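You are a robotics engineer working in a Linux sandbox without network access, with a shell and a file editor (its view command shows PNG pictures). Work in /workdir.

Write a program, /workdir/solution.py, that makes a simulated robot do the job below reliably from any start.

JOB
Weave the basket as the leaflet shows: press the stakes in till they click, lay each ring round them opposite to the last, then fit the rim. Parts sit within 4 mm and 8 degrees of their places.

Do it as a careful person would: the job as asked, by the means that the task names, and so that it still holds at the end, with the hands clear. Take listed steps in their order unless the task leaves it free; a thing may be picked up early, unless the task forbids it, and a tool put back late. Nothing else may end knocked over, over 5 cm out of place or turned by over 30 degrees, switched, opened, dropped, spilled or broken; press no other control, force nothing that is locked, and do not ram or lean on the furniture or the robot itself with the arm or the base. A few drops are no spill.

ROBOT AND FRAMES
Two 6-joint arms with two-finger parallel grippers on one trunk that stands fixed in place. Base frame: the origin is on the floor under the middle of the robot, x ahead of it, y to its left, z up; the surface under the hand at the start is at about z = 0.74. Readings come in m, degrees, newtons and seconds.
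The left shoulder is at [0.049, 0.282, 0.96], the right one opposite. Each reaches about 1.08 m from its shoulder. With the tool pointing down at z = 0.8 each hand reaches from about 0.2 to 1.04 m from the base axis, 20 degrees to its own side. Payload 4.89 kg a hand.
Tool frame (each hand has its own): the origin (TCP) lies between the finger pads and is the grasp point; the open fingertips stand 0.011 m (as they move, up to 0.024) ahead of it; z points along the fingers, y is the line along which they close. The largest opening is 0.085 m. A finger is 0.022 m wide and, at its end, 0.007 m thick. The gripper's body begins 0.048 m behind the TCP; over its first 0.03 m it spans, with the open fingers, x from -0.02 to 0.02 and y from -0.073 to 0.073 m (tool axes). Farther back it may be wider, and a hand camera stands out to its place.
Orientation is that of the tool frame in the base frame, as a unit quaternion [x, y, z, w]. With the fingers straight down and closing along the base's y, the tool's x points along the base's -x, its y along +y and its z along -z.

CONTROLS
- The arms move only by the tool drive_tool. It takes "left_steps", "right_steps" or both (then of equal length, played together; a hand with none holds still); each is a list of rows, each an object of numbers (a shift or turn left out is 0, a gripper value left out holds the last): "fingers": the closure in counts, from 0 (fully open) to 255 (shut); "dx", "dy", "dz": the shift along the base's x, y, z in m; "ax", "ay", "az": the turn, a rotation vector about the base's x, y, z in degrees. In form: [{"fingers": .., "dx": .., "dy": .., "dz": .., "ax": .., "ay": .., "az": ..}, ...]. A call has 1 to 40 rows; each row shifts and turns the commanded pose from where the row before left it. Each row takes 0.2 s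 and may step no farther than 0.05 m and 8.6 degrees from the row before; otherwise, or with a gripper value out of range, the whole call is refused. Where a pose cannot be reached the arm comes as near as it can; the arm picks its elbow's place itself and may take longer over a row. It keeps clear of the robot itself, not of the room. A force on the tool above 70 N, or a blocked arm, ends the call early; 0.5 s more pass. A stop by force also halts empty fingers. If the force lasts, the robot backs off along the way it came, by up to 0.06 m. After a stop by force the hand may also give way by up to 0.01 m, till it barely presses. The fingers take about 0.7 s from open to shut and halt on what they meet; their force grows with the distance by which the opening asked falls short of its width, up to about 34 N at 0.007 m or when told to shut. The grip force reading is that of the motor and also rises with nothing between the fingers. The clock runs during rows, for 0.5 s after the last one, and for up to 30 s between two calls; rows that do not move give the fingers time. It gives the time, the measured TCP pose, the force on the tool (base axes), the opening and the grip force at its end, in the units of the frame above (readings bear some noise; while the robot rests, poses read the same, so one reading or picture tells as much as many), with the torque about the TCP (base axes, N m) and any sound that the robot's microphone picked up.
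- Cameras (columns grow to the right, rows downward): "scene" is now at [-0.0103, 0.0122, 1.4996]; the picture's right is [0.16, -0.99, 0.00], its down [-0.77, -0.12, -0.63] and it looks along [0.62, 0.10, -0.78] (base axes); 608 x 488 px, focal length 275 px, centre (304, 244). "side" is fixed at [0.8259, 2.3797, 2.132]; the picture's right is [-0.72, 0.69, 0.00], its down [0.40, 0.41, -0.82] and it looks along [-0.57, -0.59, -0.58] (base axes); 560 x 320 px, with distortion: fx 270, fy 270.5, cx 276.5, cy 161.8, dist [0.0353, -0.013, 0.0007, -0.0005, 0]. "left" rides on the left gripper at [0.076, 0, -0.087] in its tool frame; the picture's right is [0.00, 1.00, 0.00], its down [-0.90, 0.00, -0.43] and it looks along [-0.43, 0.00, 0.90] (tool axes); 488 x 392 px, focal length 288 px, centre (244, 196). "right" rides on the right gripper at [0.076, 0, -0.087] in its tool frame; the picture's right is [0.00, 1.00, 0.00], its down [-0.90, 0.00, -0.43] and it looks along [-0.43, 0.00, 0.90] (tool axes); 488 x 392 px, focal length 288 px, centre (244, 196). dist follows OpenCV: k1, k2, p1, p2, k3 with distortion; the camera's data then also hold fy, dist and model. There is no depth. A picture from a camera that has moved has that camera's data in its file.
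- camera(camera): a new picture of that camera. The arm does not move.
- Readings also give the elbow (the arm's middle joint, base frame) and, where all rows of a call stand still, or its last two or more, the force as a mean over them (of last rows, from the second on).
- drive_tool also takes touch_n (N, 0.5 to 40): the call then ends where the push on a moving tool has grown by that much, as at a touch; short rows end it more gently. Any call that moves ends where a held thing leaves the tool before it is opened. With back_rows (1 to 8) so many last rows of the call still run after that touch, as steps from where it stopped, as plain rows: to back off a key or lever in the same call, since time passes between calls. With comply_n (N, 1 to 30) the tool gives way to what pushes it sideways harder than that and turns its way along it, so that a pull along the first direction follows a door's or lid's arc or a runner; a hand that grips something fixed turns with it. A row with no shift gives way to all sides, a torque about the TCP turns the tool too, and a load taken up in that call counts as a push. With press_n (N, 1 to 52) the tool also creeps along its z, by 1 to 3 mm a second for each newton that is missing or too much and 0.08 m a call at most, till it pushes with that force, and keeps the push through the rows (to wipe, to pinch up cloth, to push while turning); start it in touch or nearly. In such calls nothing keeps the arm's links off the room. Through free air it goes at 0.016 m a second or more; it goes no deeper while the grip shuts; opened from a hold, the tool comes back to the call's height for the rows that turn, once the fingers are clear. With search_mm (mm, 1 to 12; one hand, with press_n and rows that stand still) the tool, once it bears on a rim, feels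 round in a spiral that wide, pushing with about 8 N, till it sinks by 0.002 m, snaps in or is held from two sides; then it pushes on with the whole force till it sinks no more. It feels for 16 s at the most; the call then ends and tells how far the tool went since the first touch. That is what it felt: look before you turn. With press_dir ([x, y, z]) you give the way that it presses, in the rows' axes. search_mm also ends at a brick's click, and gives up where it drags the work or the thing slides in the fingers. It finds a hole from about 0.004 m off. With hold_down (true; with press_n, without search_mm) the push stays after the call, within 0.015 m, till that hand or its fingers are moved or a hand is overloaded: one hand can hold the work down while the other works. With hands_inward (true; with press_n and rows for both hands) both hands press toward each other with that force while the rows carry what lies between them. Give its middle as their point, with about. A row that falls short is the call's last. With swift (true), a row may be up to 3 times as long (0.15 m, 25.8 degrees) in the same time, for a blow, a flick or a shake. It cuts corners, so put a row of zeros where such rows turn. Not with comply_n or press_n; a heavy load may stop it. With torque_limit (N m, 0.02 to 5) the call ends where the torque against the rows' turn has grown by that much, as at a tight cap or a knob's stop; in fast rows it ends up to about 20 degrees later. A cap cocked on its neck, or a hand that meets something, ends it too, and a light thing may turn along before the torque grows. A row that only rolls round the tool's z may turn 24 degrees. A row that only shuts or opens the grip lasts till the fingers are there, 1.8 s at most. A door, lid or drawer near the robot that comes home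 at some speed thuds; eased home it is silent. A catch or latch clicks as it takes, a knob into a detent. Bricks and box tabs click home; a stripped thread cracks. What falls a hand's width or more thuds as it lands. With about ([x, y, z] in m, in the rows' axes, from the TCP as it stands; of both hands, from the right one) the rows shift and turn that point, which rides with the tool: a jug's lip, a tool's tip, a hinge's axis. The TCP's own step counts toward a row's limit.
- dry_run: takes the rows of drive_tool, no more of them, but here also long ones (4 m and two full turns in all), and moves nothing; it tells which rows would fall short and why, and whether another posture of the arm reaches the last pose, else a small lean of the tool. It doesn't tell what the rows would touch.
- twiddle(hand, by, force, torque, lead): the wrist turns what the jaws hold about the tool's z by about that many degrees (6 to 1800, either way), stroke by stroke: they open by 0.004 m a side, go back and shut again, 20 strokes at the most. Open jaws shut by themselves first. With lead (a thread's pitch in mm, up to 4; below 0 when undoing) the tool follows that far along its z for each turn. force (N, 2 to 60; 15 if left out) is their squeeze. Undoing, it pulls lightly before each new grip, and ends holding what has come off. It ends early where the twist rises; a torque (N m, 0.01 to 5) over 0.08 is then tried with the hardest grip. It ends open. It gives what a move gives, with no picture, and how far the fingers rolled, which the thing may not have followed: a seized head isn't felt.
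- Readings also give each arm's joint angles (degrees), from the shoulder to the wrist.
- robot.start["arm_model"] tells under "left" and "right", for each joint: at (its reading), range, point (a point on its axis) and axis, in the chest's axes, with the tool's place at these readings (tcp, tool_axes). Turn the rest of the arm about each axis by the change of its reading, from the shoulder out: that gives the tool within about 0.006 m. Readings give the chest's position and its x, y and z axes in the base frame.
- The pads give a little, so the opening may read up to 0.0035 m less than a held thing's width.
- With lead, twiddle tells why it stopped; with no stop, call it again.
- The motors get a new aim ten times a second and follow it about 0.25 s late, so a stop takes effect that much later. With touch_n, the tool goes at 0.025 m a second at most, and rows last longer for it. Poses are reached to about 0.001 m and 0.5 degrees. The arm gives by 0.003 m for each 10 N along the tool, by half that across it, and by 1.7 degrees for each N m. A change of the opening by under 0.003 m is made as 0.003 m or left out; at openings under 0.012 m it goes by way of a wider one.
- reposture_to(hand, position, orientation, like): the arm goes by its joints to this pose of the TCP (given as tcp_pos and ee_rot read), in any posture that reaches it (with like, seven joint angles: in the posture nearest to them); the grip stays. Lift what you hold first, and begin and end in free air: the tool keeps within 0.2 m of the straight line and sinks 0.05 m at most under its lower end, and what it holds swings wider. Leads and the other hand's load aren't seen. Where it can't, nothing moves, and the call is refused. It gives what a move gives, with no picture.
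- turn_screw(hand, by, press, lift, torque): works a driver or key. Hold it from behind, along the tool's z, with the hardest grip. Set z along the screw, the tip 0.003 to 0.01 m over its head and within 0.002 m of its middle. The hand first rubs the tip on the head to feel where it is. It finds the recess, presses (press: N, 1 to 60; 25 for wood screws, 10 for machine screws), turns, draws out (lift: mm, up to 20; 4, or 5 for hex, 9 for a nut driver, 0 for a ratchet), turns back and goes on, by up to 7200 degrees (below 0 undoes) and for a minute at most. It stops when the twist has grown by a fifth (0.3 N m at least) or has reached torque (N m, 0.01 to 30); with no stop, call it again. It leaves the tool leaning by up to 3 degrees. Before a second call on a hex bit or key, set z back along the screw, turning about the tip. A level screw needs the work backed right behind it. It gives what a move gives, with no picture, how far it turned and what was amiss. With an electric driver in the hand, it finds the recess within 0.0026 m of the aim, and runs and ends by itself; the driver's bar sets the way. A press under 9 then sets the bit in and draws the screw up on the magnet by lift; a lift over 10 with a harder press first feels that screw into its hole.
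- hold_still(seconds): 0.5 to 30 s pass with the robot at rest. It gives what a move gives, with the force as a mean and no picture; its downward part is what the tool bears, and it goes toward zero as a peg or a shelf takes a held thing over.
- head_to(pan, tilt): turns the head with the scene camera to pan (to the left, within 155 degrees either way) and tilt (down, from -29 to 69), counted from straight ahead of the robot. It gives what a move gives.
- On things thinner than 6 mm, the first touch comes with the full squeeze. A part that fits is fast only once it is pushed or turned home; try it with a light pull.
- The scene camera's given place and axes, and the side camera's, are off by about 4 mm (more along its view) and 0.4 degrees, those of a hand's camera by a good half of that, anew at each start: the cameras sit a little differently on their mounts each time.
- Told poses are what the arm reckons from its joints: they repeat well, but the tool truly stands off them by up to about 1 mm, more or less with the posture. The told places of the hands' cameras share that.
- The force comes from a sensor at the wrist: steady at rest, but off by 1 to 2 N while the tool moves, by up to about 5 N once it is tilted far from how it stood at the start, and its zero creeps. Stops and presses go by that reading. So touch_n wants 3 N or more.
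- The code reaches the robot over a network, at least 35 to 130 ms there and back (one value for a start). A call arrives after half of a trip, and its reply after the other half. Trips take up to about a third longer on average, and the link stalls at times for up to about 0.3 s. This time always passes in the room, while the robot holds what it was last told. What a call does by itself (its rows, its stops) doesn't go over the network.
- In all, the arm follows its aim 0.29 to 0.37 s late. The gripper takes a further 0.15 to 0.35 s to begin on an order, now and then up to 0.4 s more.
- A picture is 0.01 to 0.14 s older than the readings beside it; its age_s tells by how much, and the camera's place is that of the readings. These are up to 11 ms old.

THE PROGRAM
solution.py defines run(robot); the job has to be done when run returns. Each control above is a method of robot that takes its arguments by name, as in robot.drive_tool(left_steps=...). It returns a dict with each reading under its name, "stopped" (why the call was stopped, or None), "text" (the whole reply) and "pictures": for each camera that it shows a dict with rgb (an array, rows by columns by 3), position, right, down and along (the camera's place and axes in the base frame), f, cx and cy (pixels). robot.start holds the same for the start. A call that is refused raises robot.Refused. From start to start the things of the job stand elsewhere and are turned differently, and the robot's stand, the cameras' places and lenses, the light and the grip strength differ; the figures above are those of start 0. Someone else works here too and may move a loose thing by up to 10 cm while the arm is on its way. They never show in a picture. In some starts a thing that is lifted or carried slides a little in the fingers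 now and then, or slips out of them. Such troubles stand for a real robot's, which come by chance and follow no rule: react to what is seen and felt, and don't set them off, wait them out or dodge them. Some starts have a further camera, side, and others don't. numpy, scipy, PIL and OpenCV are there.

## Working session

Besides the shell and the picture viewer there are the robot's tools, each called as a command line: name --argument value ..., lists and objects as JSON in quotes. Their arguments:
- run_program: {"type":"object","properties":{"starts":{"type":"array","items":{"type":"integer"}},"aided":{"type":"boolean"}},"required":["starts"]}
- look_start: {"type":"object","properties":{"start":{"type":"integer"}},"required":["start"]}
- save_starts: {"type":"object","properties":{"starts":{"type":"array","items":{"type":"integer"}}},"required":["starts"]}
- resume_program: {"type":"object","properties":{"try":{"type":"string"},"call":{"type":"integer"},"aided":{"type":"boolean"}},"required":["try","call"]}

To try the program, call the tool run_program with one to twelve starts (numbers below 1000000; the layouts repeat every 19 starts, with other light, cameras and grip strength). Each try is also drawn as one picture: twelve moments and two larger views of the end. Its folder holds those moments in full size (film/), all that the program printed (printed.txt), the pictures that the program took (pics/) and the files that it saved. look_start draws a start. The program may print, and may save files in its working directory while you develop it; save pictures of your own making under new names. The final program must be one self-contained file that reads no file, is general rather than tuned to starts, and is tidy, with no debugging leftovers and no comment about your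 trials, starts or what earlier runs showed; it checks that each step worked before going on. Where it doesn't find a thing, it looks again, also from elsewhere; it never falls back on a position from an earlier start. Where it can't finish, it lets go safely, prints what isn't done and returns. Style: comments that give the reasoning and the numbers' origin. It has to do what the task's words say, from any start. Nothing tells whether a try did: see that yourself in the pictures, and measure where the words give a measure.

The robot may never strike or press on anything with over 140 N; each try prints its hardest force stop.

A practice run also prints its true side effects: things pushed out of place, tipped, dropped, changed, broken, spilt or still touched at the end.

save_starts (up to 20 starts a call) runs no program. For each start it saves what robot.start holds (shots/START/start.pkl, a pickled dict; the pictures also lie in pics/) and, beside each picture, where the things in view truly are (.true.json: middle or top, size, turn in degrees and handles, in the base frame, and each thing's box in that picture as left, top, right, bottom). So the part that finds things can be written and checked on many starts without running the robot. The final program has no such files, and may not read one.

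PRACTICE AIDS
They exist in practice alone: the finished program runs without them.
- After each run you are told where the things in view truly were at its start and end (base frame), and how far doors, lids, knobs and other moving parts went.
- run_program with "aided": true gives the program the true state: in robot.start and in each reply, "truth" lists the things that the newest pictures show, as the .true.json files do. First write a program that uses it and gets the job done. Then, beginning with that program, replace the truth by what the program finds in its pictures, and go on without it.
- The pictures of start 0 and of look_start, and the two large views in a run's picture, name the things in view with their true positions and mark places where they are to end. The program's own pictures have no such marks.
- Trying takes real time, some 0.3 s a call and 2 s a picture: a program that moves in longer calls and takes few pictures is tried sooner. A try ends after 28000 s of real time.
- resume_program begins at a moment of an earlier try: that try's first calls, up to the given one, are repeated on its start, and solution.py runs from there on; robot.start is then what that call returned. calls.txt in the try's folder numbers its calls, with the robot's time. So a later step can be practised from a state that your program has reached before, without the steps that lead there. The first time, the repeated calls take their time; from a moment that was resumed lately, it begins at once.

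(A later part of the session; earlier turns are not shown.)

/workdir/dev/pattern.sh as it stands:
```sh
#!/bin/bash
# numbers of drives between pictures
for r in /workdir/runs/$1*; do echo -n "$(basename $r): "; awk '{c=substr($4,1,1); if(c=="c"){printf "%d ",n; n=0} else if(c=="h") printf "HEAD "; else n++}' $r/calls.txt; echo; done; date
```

```bash
cd /workdir && dev/build.sh && awk 'length>100' solution.py; grep -n -i "DEV\|pickle\|open(\|truth\|start [0-9]\|trial\|earlier\|debug\|TODO" solution.py; python -m pyflakes solution.py 2>&1 | head; python - <<'E'
import ast,re
s=open('/workdir/solution.py').read(); t=ast.parse(s)
names=set()
for n in ast.walk(t):
    if isinstance(n,(ast.FunctionDef,ast.ClassDef)): names.add(n.name)
    if isinstance(n,ast.Name) and isinstance(n.ctx,ast.Store): names.add(n.id)
    if isinstance(n,ast.Attribute) and isinstance(n.ctx,ast.Store): names.add(n.attr)
    if isinstance(n,ast.alias): names.add(n.asname or n.name)
print([n for n in names if len(re.findall(r'\b'+n+r'\b',s))<2])
E
md5sum solution.py; sed -n 140,592p src/b_vision.py
```

```text
ok 753 1.1
python3.13: No module named pyflakes
['__call__', 'run', '__mul__']
85cad1b3b4127905f634edc349cd8247  solution.py
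                  for c in self.curves]
        return np.float32(cv2.fillPoly(picture, curves, 255, cv2.LINE_AA, 4))


class Rod:
    """A stake.  Its origin is its chamfered foot, and z runs to its point."""

    name, colour = "stake", "cream"
    period = 15.0       # it is round, so this is only the step in which grasps are tried

    def __init__(self, darker):
        self.darker = darker    # how much an edge counts where the stake is darker than its ground
        profile = ((0.0, 0.0023), (0.0022, STAKE_R), (STAKE_L - STAKE_POINT, STAKE_R),
                   (STAKE_L, 0.0007))
        self.skin = np.vstack([loop(r, 16, z * UP) for z, r in profile])
        self.face = self.inside = np.outer(np.linspace(0.004, STAKE_L - STAKE_POINT, 20), UP)
        self.body = np.vstack([loop(STAKE_R, 4, z * UP) for z in np.linspace(0, STAKE_L, 19)])

    def outline(self, eye):
        """The convex hull of the skin; its short sides give the two ends their weight."""
        ahead = unit(STAKE_L / 2 * UP - eye)
        side = unit(np.cross(ahead, UP + 1e-6))
        rays = self.skin - eye
        flat = np.c_[rays @ side, rays @ np.cross(ahead, side)] / (rays @ ahead)[:, None]
        hull = self.skin[cv2.convexHull(np.float32(1000 * flat), returnPoints=False).ravel()]
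        edges = np.roll(hull, -1, 0) - hull
        pieces = np.ceil(np.linalg.norm(edges, axis=1) / 0.003).astype(int)
        shares = np.concatenate([(np.arange(n) + 0.5) / n for n in pieces])
        along = np.repeat(edges, pieces, 0)
        points = np.repeat(hull, pieces, 0) + shares[:, None] * along
        return points, unit(np.cross(along, points - eye)), np.ones(len(points))

    def righted(self, pose):
        """The same pose, told with a level y axis."""
        return Pose(pose.p, turn("z", bearing(pose.R[:, 2])) @ turn("y", pose.tilt))

    def lying(self, middle, yaw):
        """The pose of the stake when it lies on the table point middle, pointing to yaw."""
        foot = middle + STAKE_R * UP - STAKE_L / 2 * heading(yaw)
        return Pose(foot, turn("z", yaw) @ turn("y", 90.0))


class Fence:
    """The eight stakes as they stand in the base, in the base's frame."""

    colour, darker = "cream", 1.0

    @staticmethod
    def outline(eye):
        feet = HOLES - HOLE_DEPTH * UP
        points, normals, weights = zip(*(STAKE.outline(eye - foot) for foot in feet))
        points = [some + foot for some, foot in zip(points, feet)]
        return np.vstack(points), np.vstack(normals), np.concatenate(weights)


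def wavy_ring(colour):
    half = RING_WALL / 2 * outward_of(RING_LINE)
    return Flat(colour + " ring", colour, 90.0, RING_H,
                [RING_LINE + half, (RING_LINE - half)[::-1]])


def rectangle(half_x, half_y):
    corners = np.array([[1, -1, 0], [1, 1, 0], [-1, 1, 0], [-1, -1, 0]]) * [half_x, half_y, 0]
    return np.vstack([np.linspace(a, b, 24, endpoint=False)
                      for a, b in zip(corners, np.roll(corners, -1, 0))])


HOLES = loop(CIRCLE_R, 8)
RING_LINE = loop(CIRCLE_R + RING_WAVE * np.cos(np.arange(96) * np.pi / 12), 96)
# A base hole shows as a dark spot a little inside its chamfer.
BASE = Flat("base", "wood", 45.0, HOLE_DEPTH, [loop(BASE_R, 64)],
            [loop(0.0039, 16, h - 0.0008 * UP)[::-1] for h in HOLES])
RIM = Flat("rim", "green", 45.0, RIM_H, [loop(RIM_OUT, 72), loop(RIM_IN, 48)[::-1]],
           [loop(RIM_HOLE_R, 16, h)[::-1] for h in HOLES])
BLOCK = Flat("block", "wood", 180.0, BLOCK_H, [rectangle(*BLOCK_HALF)])
RINGS = {colour: wavy_ring(colour) for colour in RING_ORDER}
STAKE, STAKE_OVER_HOLE = Rod(0.8), Rod(0.25)


# ----------------------------------------------------------------- fitting

BY_QUALITY = operator.itemgetter(1)     # finds are pairs of a pose and a number from 0 to 1


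def find_edges(shape, pose, view, reach):
    """Search reach pixels to both sides of the shape's outline for the picture's edges.

    Gives the outline's points and normals, how far off each edge lies, how far it
    is to be trusted (0 to 1) and the size of a pixel there."""
    points, normals, weights = shape.outline(pose.inverse()(view.camera.p))
    points, normals = pose(points), normals @ pose.R.T
    seen = view.shows(points)
    points, normals, weights = points[seen], normals[seen], weights[seen]
    pixel = view.pixel_size(points)
    steps = np.arange(-np.ceil(2 * reach) - 2, np.ceil(2 * reach) + 3) / 2
    rgb = view.colours(points[:, None] + (pixel[:, None] * steps)[..., None] * normals[:, None])
    change = np.linalg.norm(rgb[:, 2:] - rgb[:, :-2], axis=2) / (rgb.mean((1, 2))[:, None] + 40)
    # An edge at which the part's colour ends is preferred: that keeps apart the two
    # sides of a thin wall.
    like = likeness(rgb, shape.colour)
    merit = change * np.where(like[:, 2:] < like[:, :-2], 1.0, shape.darker)
    before, here, after = change[:, :-2], change[:, 1:-1], change[:, 2:]
    merit = merit[:, 1:-1] * ((here >= before) & (here >= after))
    best = np.arange(len(points)), (merit * np.exp(-(steps[2:-2] / reach) ** 2)).argmax(1)
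    between = (after - before)[best] / np.maximum(4 * (2 * here - before - after)[best], 1e-6)
    offsets = (steps[2:-2][best[1]] + np.clip(between, -0.25, 0.25)) * pixel
    # Grain and mottling change the colour by a few hundredths a pixel, edges by more.
    trust = np.clip((merit[best] - 0.03) / 0.08, 0, 1)
    return points, normals, offsets, trust, weights, pixel


def sensitivity(frame, points, normals):
    """How far the points move along their normals for each number of frame.nudged."""
    points, normals = frame.inverse()(points), normals @ frame.R
    return np.c_[normals, np.radians(np.cross(points, normals))]


def agreement(shape, pose, views):
    """The share of the visible outline that has an edge within about a pixel."""
    hits, count = 0.0, 0.0
    for view in views:
        _, _, offsets, trust, weights, pixel = find_edges(shape, pose, view, 2.5)
        hits += (weights * trust * np.exp(-0.5 * (offsets / pixel / 1.2) ** 2)).sum()
        count += weights.sum()
    return hits / max(count, 40.0)


def fit(shape, views, guess, spread, reach=0.004, frame=None, start=np.zeros(6)):
    """The pose near guess whose outline lies on the pictures' edges, and its agreement.

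    spread tells how far (three shifts, three turns, in the axes of frame) the part may
    be from the guess, and reach how far off its edges are sought at first."""
    frame = frame or guess
    within, spread, step = frame.inverse() * guess, np.asarray(spread, float), np.array(start)
    for share in (1.0, 0.7, 0.5, 0.3, 0.0, 0.0):
        moved = frame.nudged(step)
        rows, wanted = [np.diag(1 / spread)], [-step / spread]
        for view in views:
            pixels = max(2.5, share * reach / view.pixel_size(guess.p))
            points, normals, offsets, trust, weights, pixel = find_edges(
                shape, moved * within, view, pixels)
            slopes = sensitivity(moved, points, normals)
            weights = np.sqrt(weights * trust / (1 + (3 * offsets / pixel / pixels) ** 2)) / pixel
            rows.append(slopes * weights[:, None])
            wanted.append(offsets * weights)
        step = step + np.linalg.lstsq(np.vstack(rows), np.concatenate(wanted), rcond=None)[0]
    pose = frame.nudged(step) * within
    return pose, agreement(shape, pose, views)


def best_fit(shape, views, guesses, *settings):
    return max((fit(shape, views, guess, *settings) for guess in guesses), key=BY_QUALITY)


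def calibrate(views, base):
    """The camera's mounting error and the base's pose that suit all views together.

    A mounting error turns with the hand while the base stays put, so views from
    different sides tell the two apart."""
    sightings = []
    for view in views:
        # From opposite sides the base may seem a centimetre apart, so each view seeks it anew.
        guess = Pose((base_by_holes(view, base.p, 0.02) or base).p, base.R)
        pose, _ = fit(BASE, [view], guess, (0.01, 0.01, 0.005, 0.3, 0.3, 3.0), 0.003)
        points, normals, offsets, trust, weights, pixel = find_edges(BASE, pose, view, 2.5)
        found = view.camera.inverse()(points + offsets[:, None] * normals)
        sightings.append((view, pose.inverse()(points), found,
                          normals @ view.camera.R * (trust * weights / pixel)[:, None]))

    def errors(x):
        rows = [x / ((0.003,) * 3 + (0.3,) * 3 + (0.02, 0.02, 0.02, 0.05, 0.05, 10.0))]
        for view, points, found, normals in sightings:
            seen = view.told.nudged(x[:6]).inverse() * base.nudged(x[6:])
            rows.append(((seen(points) - found) * normals).sum(1))
        return np.concatenate(rows)

    x = least_squares(errors, np.zeros(12), loss="soft_l1", f_scale=0.5, x_scale="jac").x
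    for view in views:
        view.camera = view.told.nudged(x[:6])
    base = base.nudged(x[6:])
    return x[:6], Pose(base.p, turn("z", base.yaw))


LYING = (0.01, 0.01, 1e-6, 0.001, 0.001, 20.0)      # spread of a part that lies flat
ANYHOW = (0.01, 0.01, 0.01, 15.0, 15.0, 20.0)


def has_its_colour(shape, pose, views):
    """Whether the part is green, pale or orange-brown, as it should be."""
    inside = pose(shape.inside)
    seen = np.vstack([view.colours(inside)[view.shows(inside)] for view in views])
    if len(seen) < 8:
        return False
    # Top faces are often overexposed: what is near that is left out, up to two thirds of it.
    seen = seen[seen.max(1) <= max(210, np.percentile(seen.max(1), 33))]
    r, g, b = np.median(seen / (seen.mean(1, keepdims=True) + 5), 0)
    return {"green": g - max(r, b) > 0.06,
            "orange": r - g > 0.08 and r - b > 0.15,
            "white": abs(r - g) < 0.08 and abs(r - b) < 0.2,
            "cream": -0.08 < r - g < 0.16 and -0.12 < r - b < 0.55,
            "wood": r > g - 0.05}[shape.colour]


def sharpened(picture, fine, coarse):
    return cv2.GaussianBlur(picture, (0, 0), fine) - cv2.GaussianBlur(picture, (0, 0), coarse)


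def spot(shape, view, middle, half, count, cell=0.002):
    """The best matches of a level shape whose top is at middle's height, with their scores.

    A score is the correlation with the shape's plan times the agreement of its edges."""
    points, rgb, shown = view.plan(middle, half, cell)
    like = sharpened(likeness(rgb, shape.colour), 0.7, 5.0) * shown
    like = np.float32(np.tanh(like / 30))       # so that a part in shadow counts as much
    scores, yaws = np.full(like.shape, -1.0), np.zeros(like.shape)
    for yaw in np.arange(0.0, shape.period, 7.5):
        template = np.tanh(sharpened(shape.template(yaw, cell), 1.0, 5.0) / 30)
        energy = cv2.boxFilter(like ** 2, -1, template.shape) + 0.01
        score = cv2.filter2D(like, -1, template) / np.sqrt(
            energy * template.size * (template ** 2).sum())
        yaws[score > scores] = yaw
        scores = np.maximum(scores, score)
    matches = []
    for _ in range(count):
        at = np.unravel_index(scores.argmax(), scores.shape)
        pose = Pose(points[at], turn("z", wrap(yaws[at], shape.period)))
        for reach in (2.5 * cell, 0.002):
            pose, quality = fit(shape, [view], pose, LYING, reach)
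        if has_its_colour(shape, pose, [view]):
            matches.append((pose, scores[at] * quality))
        scores[level_distance(points, points[at]) < 0.03] = -1.0
    return sorted(matches, key=BY_QUALITY, reverse=True)


def base_by_holes(view, middle, half, cell=0.002):
    """The base within half of middle, found as eight dark spots on an even disc; or None.

    Its outline alone misleads, for the wider step under it shows more clearly."""
    points, rgb, shown = view.plan(middle, half + BASE_R, cell)
    dark = cv2.morphologyEx(np.log(rgb.mean(2) + 20), cv2.MORPH_BLACKHAT, np.ones((9, 9))) * shown
    plan = np.mgrid[-24:25, -24:25, :1][..., 0].transpose(1, 2, 0) * cell
    disc = np.float32(np.linalg.norm(plan, axis=2) < BASE_R - 0.005)    # clear of its blurred edge
    yaws, scores = np.arange(-20.0, 23.0, 2.5), []
    for yaw in yaws:
        spots = np.exp(-0.5 * (cKDTree(HOLES @ turn("z", yaw).T).query(plan)[0] / 0.003) ** 2)
        spots = (spots - np.average(spots, weights=disc)) * disc
        scores.append(cv2.filter2D(dark, -1, spots / np.linalg.norm(spots)))
    scatter = cv2.filter2D(dark ** 2, -1, disc) - cv2.filter2D(dark, -1, disc) ** 2 / disc.sum()
    scores = np.array(scores) / np.sqrt(scatter + disc.sum() * 0.005 ** 2)
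    best, *at = np.unravel_index(scores.argmax(), scores.shape)
    if scores.max() < 0.7:      # the holes must explain half of all that varies on the disc
        return None
    return Pose(points[tuple(at)], turn("z", yaws[best]))


def stakes_in(block):
    return [block * Pose([x, y, BLOCK_FLOOR - BLOCK_H]) for x, y in BLOCK_SLOTS]


def held_flat(shape, view, guess, pinch):
    """The pose of a ring or rim that may have swivelled or sagged between the pads, or None."""
    for sags, swivels, enough in (([0], (0, 6, -6), 0.8), ((0, 6, -6), range(-36, 37, 6), 0.62)):
        pose, quality = max((fit(shape, [view], guess, (0.002, 0.0005, 0.002, 1.5, 6.0, 2.0), 0.003,
                                 pinch, [0, 0, 0, sag, swivel, 0])
                             for sag in sags for swivel in swivels), key=BY_QUALITY)
        if quality > enough:
            return pose
    return None


def held_stake(views, held, pinch):
    """The pose in the tool frame of a stake that may have swivelled about pinch, or None.

    Flat pads leave it no sideways play, so it only looks longer or shorter.  Its end is
    the edge that keeps its place in pictures from several heights."""
    eye = views[0].tool.inverse()(views[0].camera.p)
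    side, foot = pinch.R[:, 1], held(STAKE.skin[:32])
    onward = unit(np.cross(side, held.p - eye))
    end = foot[(foot @ onward).argmax()]
    steps = np.arange(-60, 61) * views[0].pixel_size(views[0].tool(end)) / 2
    line = end + steps[:, None] * onward
    change = np.ones(len(steps))
    for view in views:
        rgb = np.mean([view.colours(view.tool(line + y * side)) for y in (-0.001, 0, 0.001)], 0)
        change *= 0.01 + 2 * np.linalg.norm(np.gradient(rgb, axis=0), axis=1) / (rgb.mean() + 40)
    change **= 1 / len(views)
    best = 2 + (change / (1 + (steps / 0.012) ** 2))[2:-2].argmax()
    if change[best] < 0.04:
        return None
    seen = np.average(line[best - 2:best + 3], 0, change[best - 2:best + 3] ** 4)
    across, end = unit(np.cross(side, seen - eye)), held.inverse()(end)
    for _ in range(3):
        slope = sensitivity(pinch, held([end]), across[None])[0, 4]
        pitch = np.clip((seen - held(end)) @ across / slope, -8, 8)
        held = pinch.nudged([0, 0, 0, 0, pitch, 0]) * pinch.inverse() * held
    return held


def lies_at(shape, views, place):
    """Whether a ring or the rim is seen in its place, to the job's 4 mm and within 5 degrees.

    The layer below draws the fit down, so only a rise counts against it."""
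    pose, quality = fit(shape, views, place, (0.002, 0.002, 0.003, 2, 2, 2), 0.002)
    return (quality > 0.48 and has_its_colour(shape, pose, views) and pose.angle_to(place) < 5
            and np.hypot(level_distance(pose.p, place.p), max(pose.p[2] - place.p[2], 0)) < 0.004)


def refine(shape, views, guess):
    """Fit a part that may lie anyhow; of a stake, also tell the point from the foot."""
    if shape is not STAKE:
        # The outline fits roughly however it is spun, so the spin has to be tried out.
        best = fit(shape, views, guess, ANYHOW, 0.002)
        for reach in (0.007, 0.004):
            spun = [best[0].spun(shape.period * step / 4) for step in range(4)]
            best = max(best, best_fit(shape, views, spun, ANYHOW, reach), key=BY_QUALITY)
        return best
    # A stake's long sides fit wherever it is slid to, so its ends have to be tried out.
    pose, _ = best_fit(shape, views, [guess.nudged([0, 0, 0.007 * step, 0, 0, 0])
                                      for step in range(-5, 6)], ANYHOW)
    return best_fit(shape, views, [pose.nudged([0, 0, slide + flip * STAKE_L, flip * 180, 0, 0])
                                   for slide in (-0.005, 0, 0.005) for flip in (0, 1)], ANYHOW)


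def bands(shape, view):
    """Maps, from 0 to 1, of where a picture from about 0.3 m shows a band like the part's.

    For a stake there is one for each direction in the picture."""
    if shape is not STAKE:
        like = likeness(view.rgb, shape.colour)
        wide = 35 if shape is RIM else 15       # pixels: more than the band spans
        streaks = cv2.morphologyEx(like, cv2.MORPH_TOPHAT,
                                   cv2.getStructuringElement(cv2.MORPH_ELLIPSE, (wide, wide)))
        return np.clip(5 * (streaks / (np.abs(like) + 40) - 0.08), 0, 1)[None]
    # A stake may be lighter or darker than its ground.  It has two straight edges 7 px apart.
    rgb, maps = np.log(view.rgb + 30), []
    for x, y, _ in heading(np.arange(0.0, 180.0, 12.0)):
        line = np.zeros((21, 21), np.float32)
        line[np.int32(10.5 + np.arange(-10, 11) * y), np.int32(10.5 + np.arange(-10, 11) * x)] = 1
        smooth = cv2.filter2D(rgb, -1, line / line.sum())
        across = [cv2.warpAffine(smooth, np.float32([[1, 0, -off * y], [0, 1, off * x]]), None,
                                 borderMode=cv2.BORDER_REPLICATE) for off in (-5.5, -1.2, 1.2, 5.5)]
        one, within, other = np.linalg.norm(np.diff(across, axis=0), axis=3)
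        maps.append(cv2.dilate(np.minimum(one, other) - within / 2, np.ones((3, 3))))
    return np.clip(4 * (np.array(maps) - 0.05), 0, 1)


def votes(views, maps, points):
    """For each point in space, how far all views show a band like the part's there."""
    total, count = np.zeros(points.shape[:-1]), np.zeros(points.shape[:-1])
    for view, stack in zip(views, maps):
        shown = view.shows(points)
        total += shown * np.log(0.1 + 0.9 * view.sample(stack.max(0), points))
        count += shown
    return np.maximum(np.exp(total / np.maximum(count, 1)) - 0.1, 0) * (count >= 3)


def aligned(view, stack, lines):
    """For each point of each straight line, how far the view shows a band running that way."""
    x, y = np.moveaxis(view.project(lines), 2, 0)
    way = np.round(np.arctan2(y[:, -1:] - y[:, :1], x[:, -1:] - x[:, :1]) / np.pi * len(stack))
    return map_coordinates(stack, np.broadcast_arrays(way % len(stack), y, x), order=0)


def poses_through(shape, seeds, random):
    """For each seed a random pose, as middle and axes, in which the part passes through it."""
    count = len(seeds)
    # A ring mostly comes to rest nearly flat.  A stake is laid through a second seed.
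    slope = random.normal(0, 1, count) * random.choice([3.0, 15.0, 45.0], count)
    spin, yaw = random.uniform(0, 360, (2, count))
    if shape is STAKE:
        chords = seeds[random.integers(count, size=(count, 8))] - seeds[:, None]
        chosen = np.abs(np.linalg.norm(chords, axis=2) - 0.05).argmin(1)
        x, y, z = chords[np.arange(count), chosen].T
        slope, yaw = np.degrees([np.arctan2(np.hypot(x, y), z), np.arctan2(y, x)])
    axes = Rotation.from_euler("zyz", np.c_[spin, slope, yaw], degrees=True).as_matrix()
    offsets = random.choice(shape.inside - shape.inside.mean(0), count)
    return seeds - np.einsum("nij,nj->ni", axes, offsets), axes


def thinned(middles, scores):
    """The best 300, but only five from any 2 cm cube, lest one false lead crowd out the rest."""
    taken, best = Counter(), []
    for i in np.argsort(-scores)[:6000]:
        cube = tuple(np.int32(middles[i] // 0.02))
        taken[cube] += 1
        if taken[cube] <= 5:
            best.append(i)
    return best[:300]


def hunt(shape, views, middle, bench):
    """Seek a fallen part in any pose above the table point middle, by several views.

    Random poses through the best-voted points are thinned out and shaken in turn, and
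    the last few fitted to the edges.  What the bench already knows is left out."""
    cell, corner, random = 0.004, middle - [0.2, 0.2, 0.0], np.random.default_rng(0)
    points = corner + cell * np.moveaxis(np.indices((101, 101, 38)), 0, -1)
    free = np.isinf(cKDTree(bench.bodies()).query(points, distance_upper_bound=0.0045)[0])
    free &= cKDTree(bench.clutter[:, :2]).query(points[:, :, :1, :2])[0] > 0.008
    free = np.pad(np.float32(free[1:-1, 1:-1, 1:-1]), 1)
    maps = [bands(shape, view) for view in views]
    volume = free * votes(views, maps, points)
    chance = volume.ravel() ** 5 + 1e-12
    seeds = random.choice(points.reshape(-1, 3), 40000, p=chance / chance.sum())
    middles, axes = poses_through(shape, seeds, random)
    probes, centre = shape.inside[::max(1, len(shape.inside) // 25)], shape.inside.mean(0)
    for blur in (2.0, 1.4, 1.0, 0.8, 0.6, 0.4):
        at = middles[:, None] + (probes - centre) @ axes.transpose(0, 2, 1)
        scores = map_coordinates(free if shape is STAKE else volume, ((at - corner) / cell).T,
                                 order=1).T
        if shape is STAKE:
            scores *= sum(np.sqrt(aligned(*pair, at)) for pair in zip(views, maps)) ** 2
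        best = thinned(middles, scores.mean(1))
        leads = [Pose(middles[i] - axes[i] @ centre, axes[i]) for i in best]
        shake = random.normal(0, blur, (len(best), 40, 6)) * (np.arange(40) > 0)[:, None]
        shake, best = shake.reshape(-1, 6), np.repeat(best, 40)
        slides = shake[:, :3] * (0.002, 0.002, 0.012 if shape is STAKE else 0.002)
        middles = middles[best] + np.einsum("nij,nj->ni", axes[best], slides)
        axes = Rotation.from_rotvec(3 * shake[:, 3:], degrees=True).as_matrix() @ axes[best]
    rough = []
    while leads and len(rough) < 30:
        rough.append(fit(shape, views, leads[0], ANYHOW))
        tried = cKDTree(leads[0](shape.inside))
        leads = [pose for pose in leads if tried.query(pose(probes))[0].mean() > 0.005]
    rough = [pose for pose, _ in sorted(rough, key=BY_QUALITY, reverse=True)
             if has_its_colour(shape, pose, views) and not bench.is_known(shape, pose)]
    return [refine(shape, views, pose) for pose in rough[:5]]


def not_table(view):
    """A mask of what is too coloured or too bright to be the grey table."""
    top, low = view.rgb.max(2), view.rgb.min(2)
    mask = (top - low > 0.16 * top + 6) | (low > min(2.2 * np.percentile(top, 35), 180))
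    mask = cv2.dilate(np.uint8(mask), np.ones((5, 5)))
    # A small grey patch enclosed by a thing, like the mouth of a cup, belongs to it.
    _, patches, sizes, _ = cv2.connectedComponentsWithStats(1 - mask)
    return np.float32((mask > 0) | (sizes[patches, cv2.CC_STAT_AREA] < 2500))


def clutter_in(views, middle):
    """Points inside whatever stands on the table around the table point middle.

    Each column rises until some view sees through it to the bare table."""
    steps = np.arange(-0.55, 0.55, 0.008)
    points = middle + np.stack(np.meshgrid(steps[35:-20], steps, np.arange(0, 0.3, 0.012)), -1)
    seen, solid = np.zeros(points.shape[:-1]), np.ones(points.shape[:-1], bool)
    for view in views:
        shown = view.shows(points)
        seen += shown
        solid &= ~shown | (view.sample(not_table(view), points) > 0.5)
    return points[np.logical_and.accumulate(solid, 2) & (seen[:, :, :1] >= 2)]
```

```bash
cd /workdir && cp solution.py /tmp/solution_final_candidate.py
```

```text
(no output)
```

run_program --starts '[63,64,65,66,67,68]'

```text
start 63: the program ran to its end; ended at 682 s after 330 calls; force stops 0; side effects: none; picture: runs/029_start63/film.png
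truly, at the start (base frame, m): orange wavy ring middle [0.625, 0.151, 0.745], turned -97.0 degrees; orange wavy ring middle [0.624, -0.248, 0.745], turned -51.0 degrees; white wavy ring middle [0.782, 0.292, 0.745], turned -87.0 degrees; green wavy ring middle [0.764, -0.118, 0.745], turned -170.0 degrees; green wavy ring middle [0.567, -0.09, 0.745], turned -120.0 degrees; white wavy ring middle [0.603, 0.281, 0.745], turned -27.0 degrees; orange wavy ring middle [0.757, -0.256, 0.745], turned -93.0 degrees; orange wavy ring middle [0.802, 0.155, 0.745], turned -70.0 degrees; basket rim middle [0.847, 0.015, 0.744], turned -81.0 degrees; rolled paper stake middle [0.858, -0.138, 0.802], turned 90.0 degrees; rolled paper stake middle [0.858, -0.178, 0.802], turned 90.0 degrees; rolled paper stake middle [0.858, -0.218, 0.802], turned 90.0 degrees; rolled paper stake middle [0.858, -0.258, 0.801], turned 90.0 degrees; rolled paper stake middle [0.902, -0.138, 0.802], turned 90.0 degrees; rolled paper stake middle [0.902, -0.177, 0.802], turned 90.0 degrees; rolled paper stake middle [0.902, -0.217, 0.802], turned 90.0 degrees
truly, at the end (base frame, m): orange wavy ring middle [0.706, 0.019, 0.773], turned -92.0 degrees; orange wavy ring middle [0.707, 0.017, 0.783], turned -47.0 degrees; white wavy ring middle [0.705, 0.017, 0.822], turned -47.0 degrees; green wavy ring middle [0.705, 0.017, 0.813], turned 178.0 degrees; green wavy ring middle [0.706, 0.017, 0.803], turned -137.0 degrees; white wavy ring middle [0.705, 0.018, 0.793], turned -96.0 degrees; orange wavy ring middle [0.705, 0.018, 0.832], turned -92.0 degrees; orange wavy ring middle [0.705, 0.017, 0.842], turned -47.0 degrees; basket rim middle [0.705, 0.017, 0.851], turned -137.0 degrees; rolled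 paper stake middle [0.678, 0.046, 0.812], turned 133.0 degrees; rolled paper stake middle [0.707, 0.057, 0.812], turned 148.0 degrees; rolled paper stake middle [0.676, -0.01, 0.812], turned -168.0 degrees; rolled paper stake middle [0.704, -0.023, 0.812], turned 118.0 degrees; rolled paper stake middle [0.665, 0.019, 0.812], turned 163.0 degrees; rolled paper stake middle [0.735, 0.044, 0.812], turned 42.0 degrees; rolled paper stake middle [0.745, 0.016, 0.812], turned -167.0 degrees
Done: eight stakes clicked in; eight rings and the rim seen in their places.

start 64: the program ran to its end; ended at 724 s after 349 calls; force stops 0; side effects: none; picture: runs/029_start64/film.png
truly, at the start (base frame, m): orange wavy ring middle [0.609, 0.124, 0.745], turned -119.0 degrees; orange wavy ring middle [0.69, -0.247, 0.745], turned -45.0 degrees; white wavy ring middle [0.814, 0.286, 0.745], turned -78.0 degrees; green wavy ring middle [0.81, -0.122, 0.745], turned -52.0 degrees; green wavy ring middle [0.681, -0.109, 0.745], turned -95.0 degrees; white wavy ring middle [0.655, 0.271, 0.745], turned -40.0 degrees; orange wavy ring middle [0.81, -0.247, 0.745], turned -97.0 degrees; orange wavy ring middle [0.832, 0.158, 0.745], turned -58.0 degrees; basket rim middle [0.91, 0.014, 0.744], turned -89.0 degrees; rolled paper stake middle [0.908, -0.137, 0.802], turned 90.0 degrees; rolled paper stake middle [0.908, -0.177, 0.802], turned 90.0 degrees; rolled paper stake middle [0.908, -0.217, 0.802], turned 90.0 degrees; rolled paper stake middle [0.908, -0.257, 0.801], turned 90.0 degrees; rolled paper stake middle [0.952, -0.137, 0.802], turned 90.0 degrees; rolled paper stake middle [0.952, -0.177, 0.802], turned 90.0 degrees; rolled paper stake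 middle [0.952, -0.217, 0.802], turned 90.0 degrees
truly, at the end (base frame, m): orange wavy ring middle [0.755, 0.019, 0.773], turned -92.0 degrees; orange wavy ring middle [0.755, 0.018, 0.842], turned -45.0 degrees; white wavy ring middle [0.755, 0.017, 0.822], turned -46.0 degrees; green wavy ring middle [0.756, 0.018, 0.813], turned -180.0 degrees; green wavy ring middle [0.755, 0.018, 0.803], turned -46.0 degrees; white wavy ring middle [0.756, 0.018, 0.793], turned -90.0 degrees; orange wavy ring middle [0.756, 0.018, 0.783], turned -135.0 degrees; orange wavy ring middle [0.755, 0.018, 0.832], turned -90.0 degrees; basket rim middle [0.755, 0.018, 0.851], turned 180.0 degrees; rolled paper stake middle [0.727, 0.046, 0.812], turned 135.0 degrees; rolled paper stake middle [0.755, 0.058, 0.812], turned 150.0 degrees; rolled paper stake middle [0.726, -0.01, 0.812], turned -165.0 degrees; rolled paper stake middle [0.755, -0.022, 0.812], turned 98.0 degrees; rolled paper stake middle [0.715, 0.018, 0.812], turned 165.0 degrees; rolled paper stake middle [0.783, 0.046, 0.812], turned -15.0 degrees; rolled paper stake middle [0.795, 0.018, 0.812], turned -165.0 degrees
The rim slipped from the fingers.
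Done: eight stakes clicked in; eight rings and the rim seen in their places.

start 65: the program ran to its end; ended at 685 s after 323 calls; force stops 0; side effects: none; picture: runs/029_start65/film.png
truly, at the start (base frame, m): orange wavy ring middle [0.47, 0.259, 0.745], turned -139.0 degrees; orange wavy ring middle [0.484, -0.099, 0.745], turned -83.0 degrees; white wavy ring middle [0.735, 0.441, 0.745], turned -91.0 degrees; green wavy ring middle [0.71, 0.028, 0.745], turned -52.0 degrees; green wavy ring middle [0.492, 0.064, 0.745], turned -95.0 degrees; white wavy ring middle [0.535, 0.41, 0.745], turned -40.0 degrees; orange wavy ring middle [0.681, -0.102, 0.745], turned -102.0 degrees; orange wavy ring middle [0.751, 0.314, 0.745], turned 15.0 degrees; basket rim middle [0.806, 0.161, 0.744], turned -178.0 degrees; rolled paper stake middle [0.808, 0.012, 0.802], turned 90.0 degrees; rolled paper stake middle [0.808, -0.028, 0.802], turned 90.0 degrees; rolled paper stake middle [0.808, -0.068, 0.802], turned 90.0 degrees; rolled paper stake middle [0.808, -0.108, 0.801], turned 90.0 degrees; rolled paper stake middle [0.852, -0.027, 0.802], turned 90.0 degrees; rolled paper stake middle [0.852, -0.067, 0.802], turned 90.0 degrees; rolled paper stake middle [0.852, -0.108, 0.801], turned 90.0 degrees
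truly, at the end (base frame, m): orange wavy ring middle [0.655, 0.168, 0.842], turned -137.0 degrees; orange wavy ring middle [0.657, 0.166, 0.773], turned -92.0 degrees; white wavy ring middle [0.656, 0.168, 0.822], turned -46.0 degrees; green wavy ring middle [0.656, 0.167, 0.803], turned -47.0 degrees; green wavy ring middle [0.655, 0.168, 0.813], turned -92.0 degrees; white wavy ring middle [0.656, 0.166, 0.793], turned -91.0 degrees; orange wavy ring middle [0.656, 0.167, 0.783], turned -138.0 degrees; orange wavy ring middle [0.655, 0.167, 0.832], turned -2.0 degrees; basket rim middle [0.655, 0.167, 0.851], turned -137.0 degrees; rolled paper stake middle [0.628, 0.196, 0.812], turned 119.0 degrees; rolled paper stake middle [0.656, 0.207, 0.812], turned 133.0 degrees; rolled paper stake middle [0.626, 0.14, 0.812], turned 90.0 degrees; rolled paper stake middle [0.654, 0.127, 0.812], turned 118.0 degrees; rolled paper stake middle [0.615, 0.168, 0.812], turned 89.0 degrees; rolled paper stake middle [0.684, 0.195, 0.812], turned 58.0 degrees; rolled paper stake middle [0.695, 0.166, 0.812], turned 13.0 degrees
The white ring slipped from the fingers.
Done: eight stakes clicked in; eight rings and the rim seen in their places.

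start 66: the program ran to its end; ended at 696 s after 360 calls; force stops 0; side effects: none; picture: runs/029_start66/film.png
truly, at the start (base frame, m): orange wavy ring middle [0.469, 0.056, 0.745], turned -122.0 degrees; orange wavy ring middle [0.425, -0.245, 0.745], turned -15.0 degrees; white wavy ring middle [0.722, 0.284, 0.745], turned -96.0 degrees; green wavy ring middle [0.647, -0.121, 0.745], turned -51.0 degrees; green wavy ring middle [0.472, -0.101, 0.745], turned -127.0 degrees; white wavy ring middle [0.469, 0.233, 0.745], turned -55.0 degrees; orange wavy ring middle [0.669, -0.249, 0.745], turned -84.0 degrees; orange wavy ring middle [0.674, 0.155, 0.745], turned -81.0 degrees; basket rim middle [0.76, 0.018, 0.744], turned -80.0 degrees; rolled paper stake middle [0.758, -0.137, 0.802], turned 90.0 degrees; rolled paper stake middle [0.758, -0.257, 0.801], turned 90.0 degrees; rolled paper stake middle [0.802, -0.137, 0.802], turned 90.0 degrees; rolled paper stake middle [0.802, -0.257, 0.801], turned 90.0 degrees; paper shade middle [0.61, -0.352, 0.775], turned -90.0 degrees; coin cell middle [0.52, -0.427, 0.756], turned -90.0 degrees; flame cap middle [0.52, -0.357, 0.755], turned 90.0 degrees
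truly, at the end (base frame, m): orange wavy ring middle [0.606, 0.017, 0.832], turned -179.0 degrees; orange wavy ring middle [0.606, 0.019, 0.773], turned 1.0 degrees; white wavy ring middle [0.604, 0.017, 0.822], turned -134.0 degrees; green wavy ring middle [0.605, 0.018, 0.813], turned -89.0 degrees; green wavy ring middle [0.606, 0.018, 0.803], turned -44.0 degrees; white wavy ring middle [0.606, 0.017, 0.793], turned -89.0 degrees; orange wavy ring middle [0.607, 0.017, 0.783], turned -44.0 degrees; orange wavy ring middle [0.605, 0.017, 0.842], turned -44.0 degrees; basket rim middle [0.605, 0.017, 0.851], turned -89.0 degrees; rolled paper stake middle [0.577, 0.045, 0.812], turned 136.0 degrees; rolled paper stake middle [0.605, 0.057, 0.812], turned 151.0 degrees; rolled paper stake middle [0.578, -0.011, 0.812], turned -164.0 degrees; rolled paper stake middle [0.606, -0.023, 0.812], turned 121.0 degrees; rolled paper stake middle [0.565, 0.017, 0.812], turned 165.0 degrees; rolled paper stake middle [0.633, 0.046, 0.812], turned 166.0 degrees; rolled paper stake middle [0.645, 0.018, 0.812], turned -179.0 degrees
Done: eight stakes clicked in; eight rings and the rim seen in their places.

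start 67: the program ran to its end; ended at 632 s after 324 calls; force stops 0; side effects: none; picture: runs/029_start67/film.png
truly, at the start (base frame, m): orange wavy ring middle [0.437, 0.119, 0.745], turned -87.0 degrees; orange wavy ring middle [0.504, -0.256, 0.745], turned -49.0 degrees; white wavy ring middle [0.697, 0.283, 0.745], turned -82.0 degrees; green wavy ring middle [0.66, -0.122, 0.745], turned -52.0 degrees; green wavy ring middle [0.417, -0.02, 0.745], turned -99.0 degrees; white wavy ring middle [0.56, 0.285, 0.745], turned -69.0 degrees; orange wavy ring middle [0.66, -0.249, 0.745], turned -92.0 degrees; orange wavy ring middle [0.751, 0.152, 0.745], turned -103.0 degrees; basket rim middle [0.76, 0.018, 0.744], turned -80.0 degrees; rolled paper stake middle [0.758, -0.137, 0.802], turned 90.0 degrees; rolled paper stake middle [0.758, -0.177, 0.802], turned 90.0 degrees; rolled paper stake middle [0.758, -0.217, 0.802], turned 90.0 degrees; rolled paper stake middle [0.758, -0.257, 0.801], turned 90.0 degrees; rolled paper stake middle [0.802, -0.137, 0.802], turned 90.0 degrees; rolled paper stake middle [0.802, -0.177, 0.802], turned 90.0 degrees; rolled paper stake middle [0.802, -0.217, 0.802], turned 90.0 degrees
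truly, at the end (base frame, m): orange wavy ring middle [0.607, 0.017, 0.783], turned -46.0 degrees; orange wavy ring middle [0.605, 0.018, 0.842], turned -136.0 degrees; white wavy ring middle [0.605, 0.019, 0.822], turned -46.0 degrees; green wavy ring middle [0.605, 0.018, 0.813], turned -1.0 degrees; green wavy ring middle [0.606, 0.018, 0.803], turned -45.0 degrees; white wavy ring middle [0.606, 0.019, 0.793], turned 0.0 degrees; orange wavy ring middle [0.606, 0.018, 0.773], turned -91.0 degrees; orange wavy ring middle [0.605, 0.018, 0.832], turned 179.0 degrees; basket rim middle [0.605, 0.018, 0.851], turned -45.0 degrees; rolled paper stake middle [0.577, 0.046, 0.812], turned 135.0 degrees; rolled paper stake middle [0.605, 0.057, 0.812], turned 149.0 degrees; rolled paper stake middle [0.577, -0.011, 0.812], turned -165.0 degrees; rolled paper stake middle [0.605, -0.023, 0.812], turned 118.0 degrees; rolled paper stake middle [0.565, 0.018, 0.812], turned 165.0 degrees; rolled paper stake middle [0.634, 0.045, 0.812], turned 60.0 degrees; rolled paper stake middle [0.645, 0.017, 0.812], turned -165.0 degrees
Done: eight stakes clicked in; eight rings and the rim seen in their places.

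start 68: the program ran to its end; ended at 729 s after 363 calls; force stops 0; side effects: none; picture: runs/029_start68/film.png
truly, at the start (base frame, m): orange wavy ring middle [0.472, 0.106, 0.745], turned -120.0 degrees; orange wavy ring middle [0.54, -0.247, 0.745], turned -45.0 degrees; white wavy ring middle [0.66, 0.283, 0.745], turned -83.0 degrees; green wavy ring middle [0.66, -0.122, 0.745], turned -52.0 degrees; green wavy ring middle [0.443, -0.056, 0.745], turned -88.0 degrees; white wavy ring middle [0.478, 0.253, 0.745], turned -8.0 degrees; orange wavy ring middle [0.66, -0.247, 0.745], turned -97.0 degrees; orange wavy ring middle [0.66, 0.158, 0.745], turned -45.0 degrees; basket rim middle [0.76, 0.018, 0.744], turned -80.0 degrees; rolled paper stake middle [0.758, -0.137, 0.802], turned 90.0 degrees; rolled paper stake middle [0.758, -0.177, 0.802], turned 90.0 degrees; rolled paper stake middle [0.758, -0.217, 0.802], turned 90.0 degrees; rolled paper stake middle [0.758, -0.257, 0.802], turned 90.0 degrees; rolled paper stake middle [0.802, -0.137, 0.802], turned 90.0 degrees; rolled paper stake middle [0.802, -0.177, 0.802], turned 90.0 degrees; rolled paper stake middle [0.802, -0.217, 0.802], turned 90.0 degrees
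truly, at the end (base frame, m): orange wavy ring middle [0.606, 0.018, 0.773], turned -88.0 degrees; orange wavy ring middle [0.606, 0.017, 0.783], turned -44.0 degrees; white wavy ring middle [0.605, 0.018, 0.822], turned -44.0 degrees; green wavy ring middle [0.605, 0.017, 0.813], turned -90.0 degrees; green wavy ring middle [0.606, 0.018, 0.803], turned -44.0 degrees; white wavy ring middle [0.605, 0.016, 0.793], turned -89.0 degrees; orange wavy ring middle [0.604, 0.017, 0.842], turned -135.0 degrees; orange wavy ring middle [0.605, 0.018, 0.832], turned -179.0 degrees; basket rim middle [0.604, 0.018, 0.851], turned -135.0 degrees; rolled paper stake middle [0.576, 0.046, 0.812], turned 135.0 degrees; rolled paper stake middle [0.605, 0.058, 0.812], turned 150.0 degrees; rolled paper stake middle [0.577, -0.011, 0.812], turned -164.0 degrees; rolled paper stake middle [0.605, -0.022, 0.812], turned 120.0 degrees; rolled paper stake middle [0.565, 0.018, 0.812], turned 165.0 degrees; rolled paper stake middle [0.633, 0.046, 0.812], turned 31.0 degrees; rolled paper stake middle [0.645, 0.018, 0.812], turned -165.0 degrees
The white ring slipped from the fingers.
Done: eight stakes clicked in; eight rings and the rim seen in their places.
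```

```bash
cd /workdir && md5sum solution.py && dev/pattern.sh 029; ls runs/029_start63 runs/029_start63/pics | head -20; tail -3 runs/029_start63/calls.txt
```

```text
85cad1b3b4127905f634edc349cd8247  solution.py
029_start63: 2 1 1 1 1 1 1 2 2 1 1 1 1 1 2 1 8 13 12 12 12 15 15 14 8 5 6 2 7 6 3 7 6 2 7 6 2 7 6 2 6 6 3 7 6 3 7 6 2 5 6 1 7 6 
029_start64: 2 1 1 1 1 1 1 2 2 1 1 1 1 1 2 1 8 16 9 1 1 1 15 14 12 14 12 15 6 7 6 2 7 6 3 7 6 2 7 6 2 7 6 2 7 6 2 7 6 3 7 6 3 9 1 7 6 
029_start65: 2 1 1 1 1 1 1 2 2 1 1 1 1 1 2 1 7 13 12 13 15 13 13 14 6 7 6 2 6 6 2 7 6 2 7 6 2 7 6 2 9 1 7 6 2 7 6 2 7 6 2 7 6 
029_start66: 2 1 1 1 1 1 1 2 2 1 1 1 1 1 2 1 8 11 13 9 1 1 1 13 11 1 1 1 12 13 12 1 1 1 12 14 9 7 5 2 7 6 3 5 6 2 8 6 2 7 6 2 5 6 2 7 6 2 7 6 2 6 6 
029_start67: 2 1 1 1 1 1 1 2 2 1 1 1 1 1 2 1 6 12 13 13 15 14 12 16 9 7 6 3 2 1 7 6 2 7 6 2 7 6 2 7 6 2 7 6 2 7 6 3 7 6 2 8 6 
029_start68: 2 1 1 1 1 1 1 2 2 1 1 1 1 1 2 1 8 13 10 8 1 1 1 13 9 1 1 1 15 13 13 15 7 7 6 2 7 6 3 9 1 7 6 2 7 6 2 7 5 2 7 6 2 2 1 7 6 3 7 6 2 8 6 
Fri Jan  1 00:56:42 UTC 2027
runs/029_start63:
calls.txt
film
film.png
pics
printed.txt
solution.py

runs/029_start63/pics:
000_left.json
000_left.png
000_right.json
000_right.png
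000_scene.json
000_scene.png
000_side.json
000_side.png
004_scene.json
004_scene.png
007_left.json
328 675.7 s camera
329 677.1 s drive_tool
330 682.2 s drive_tool
```

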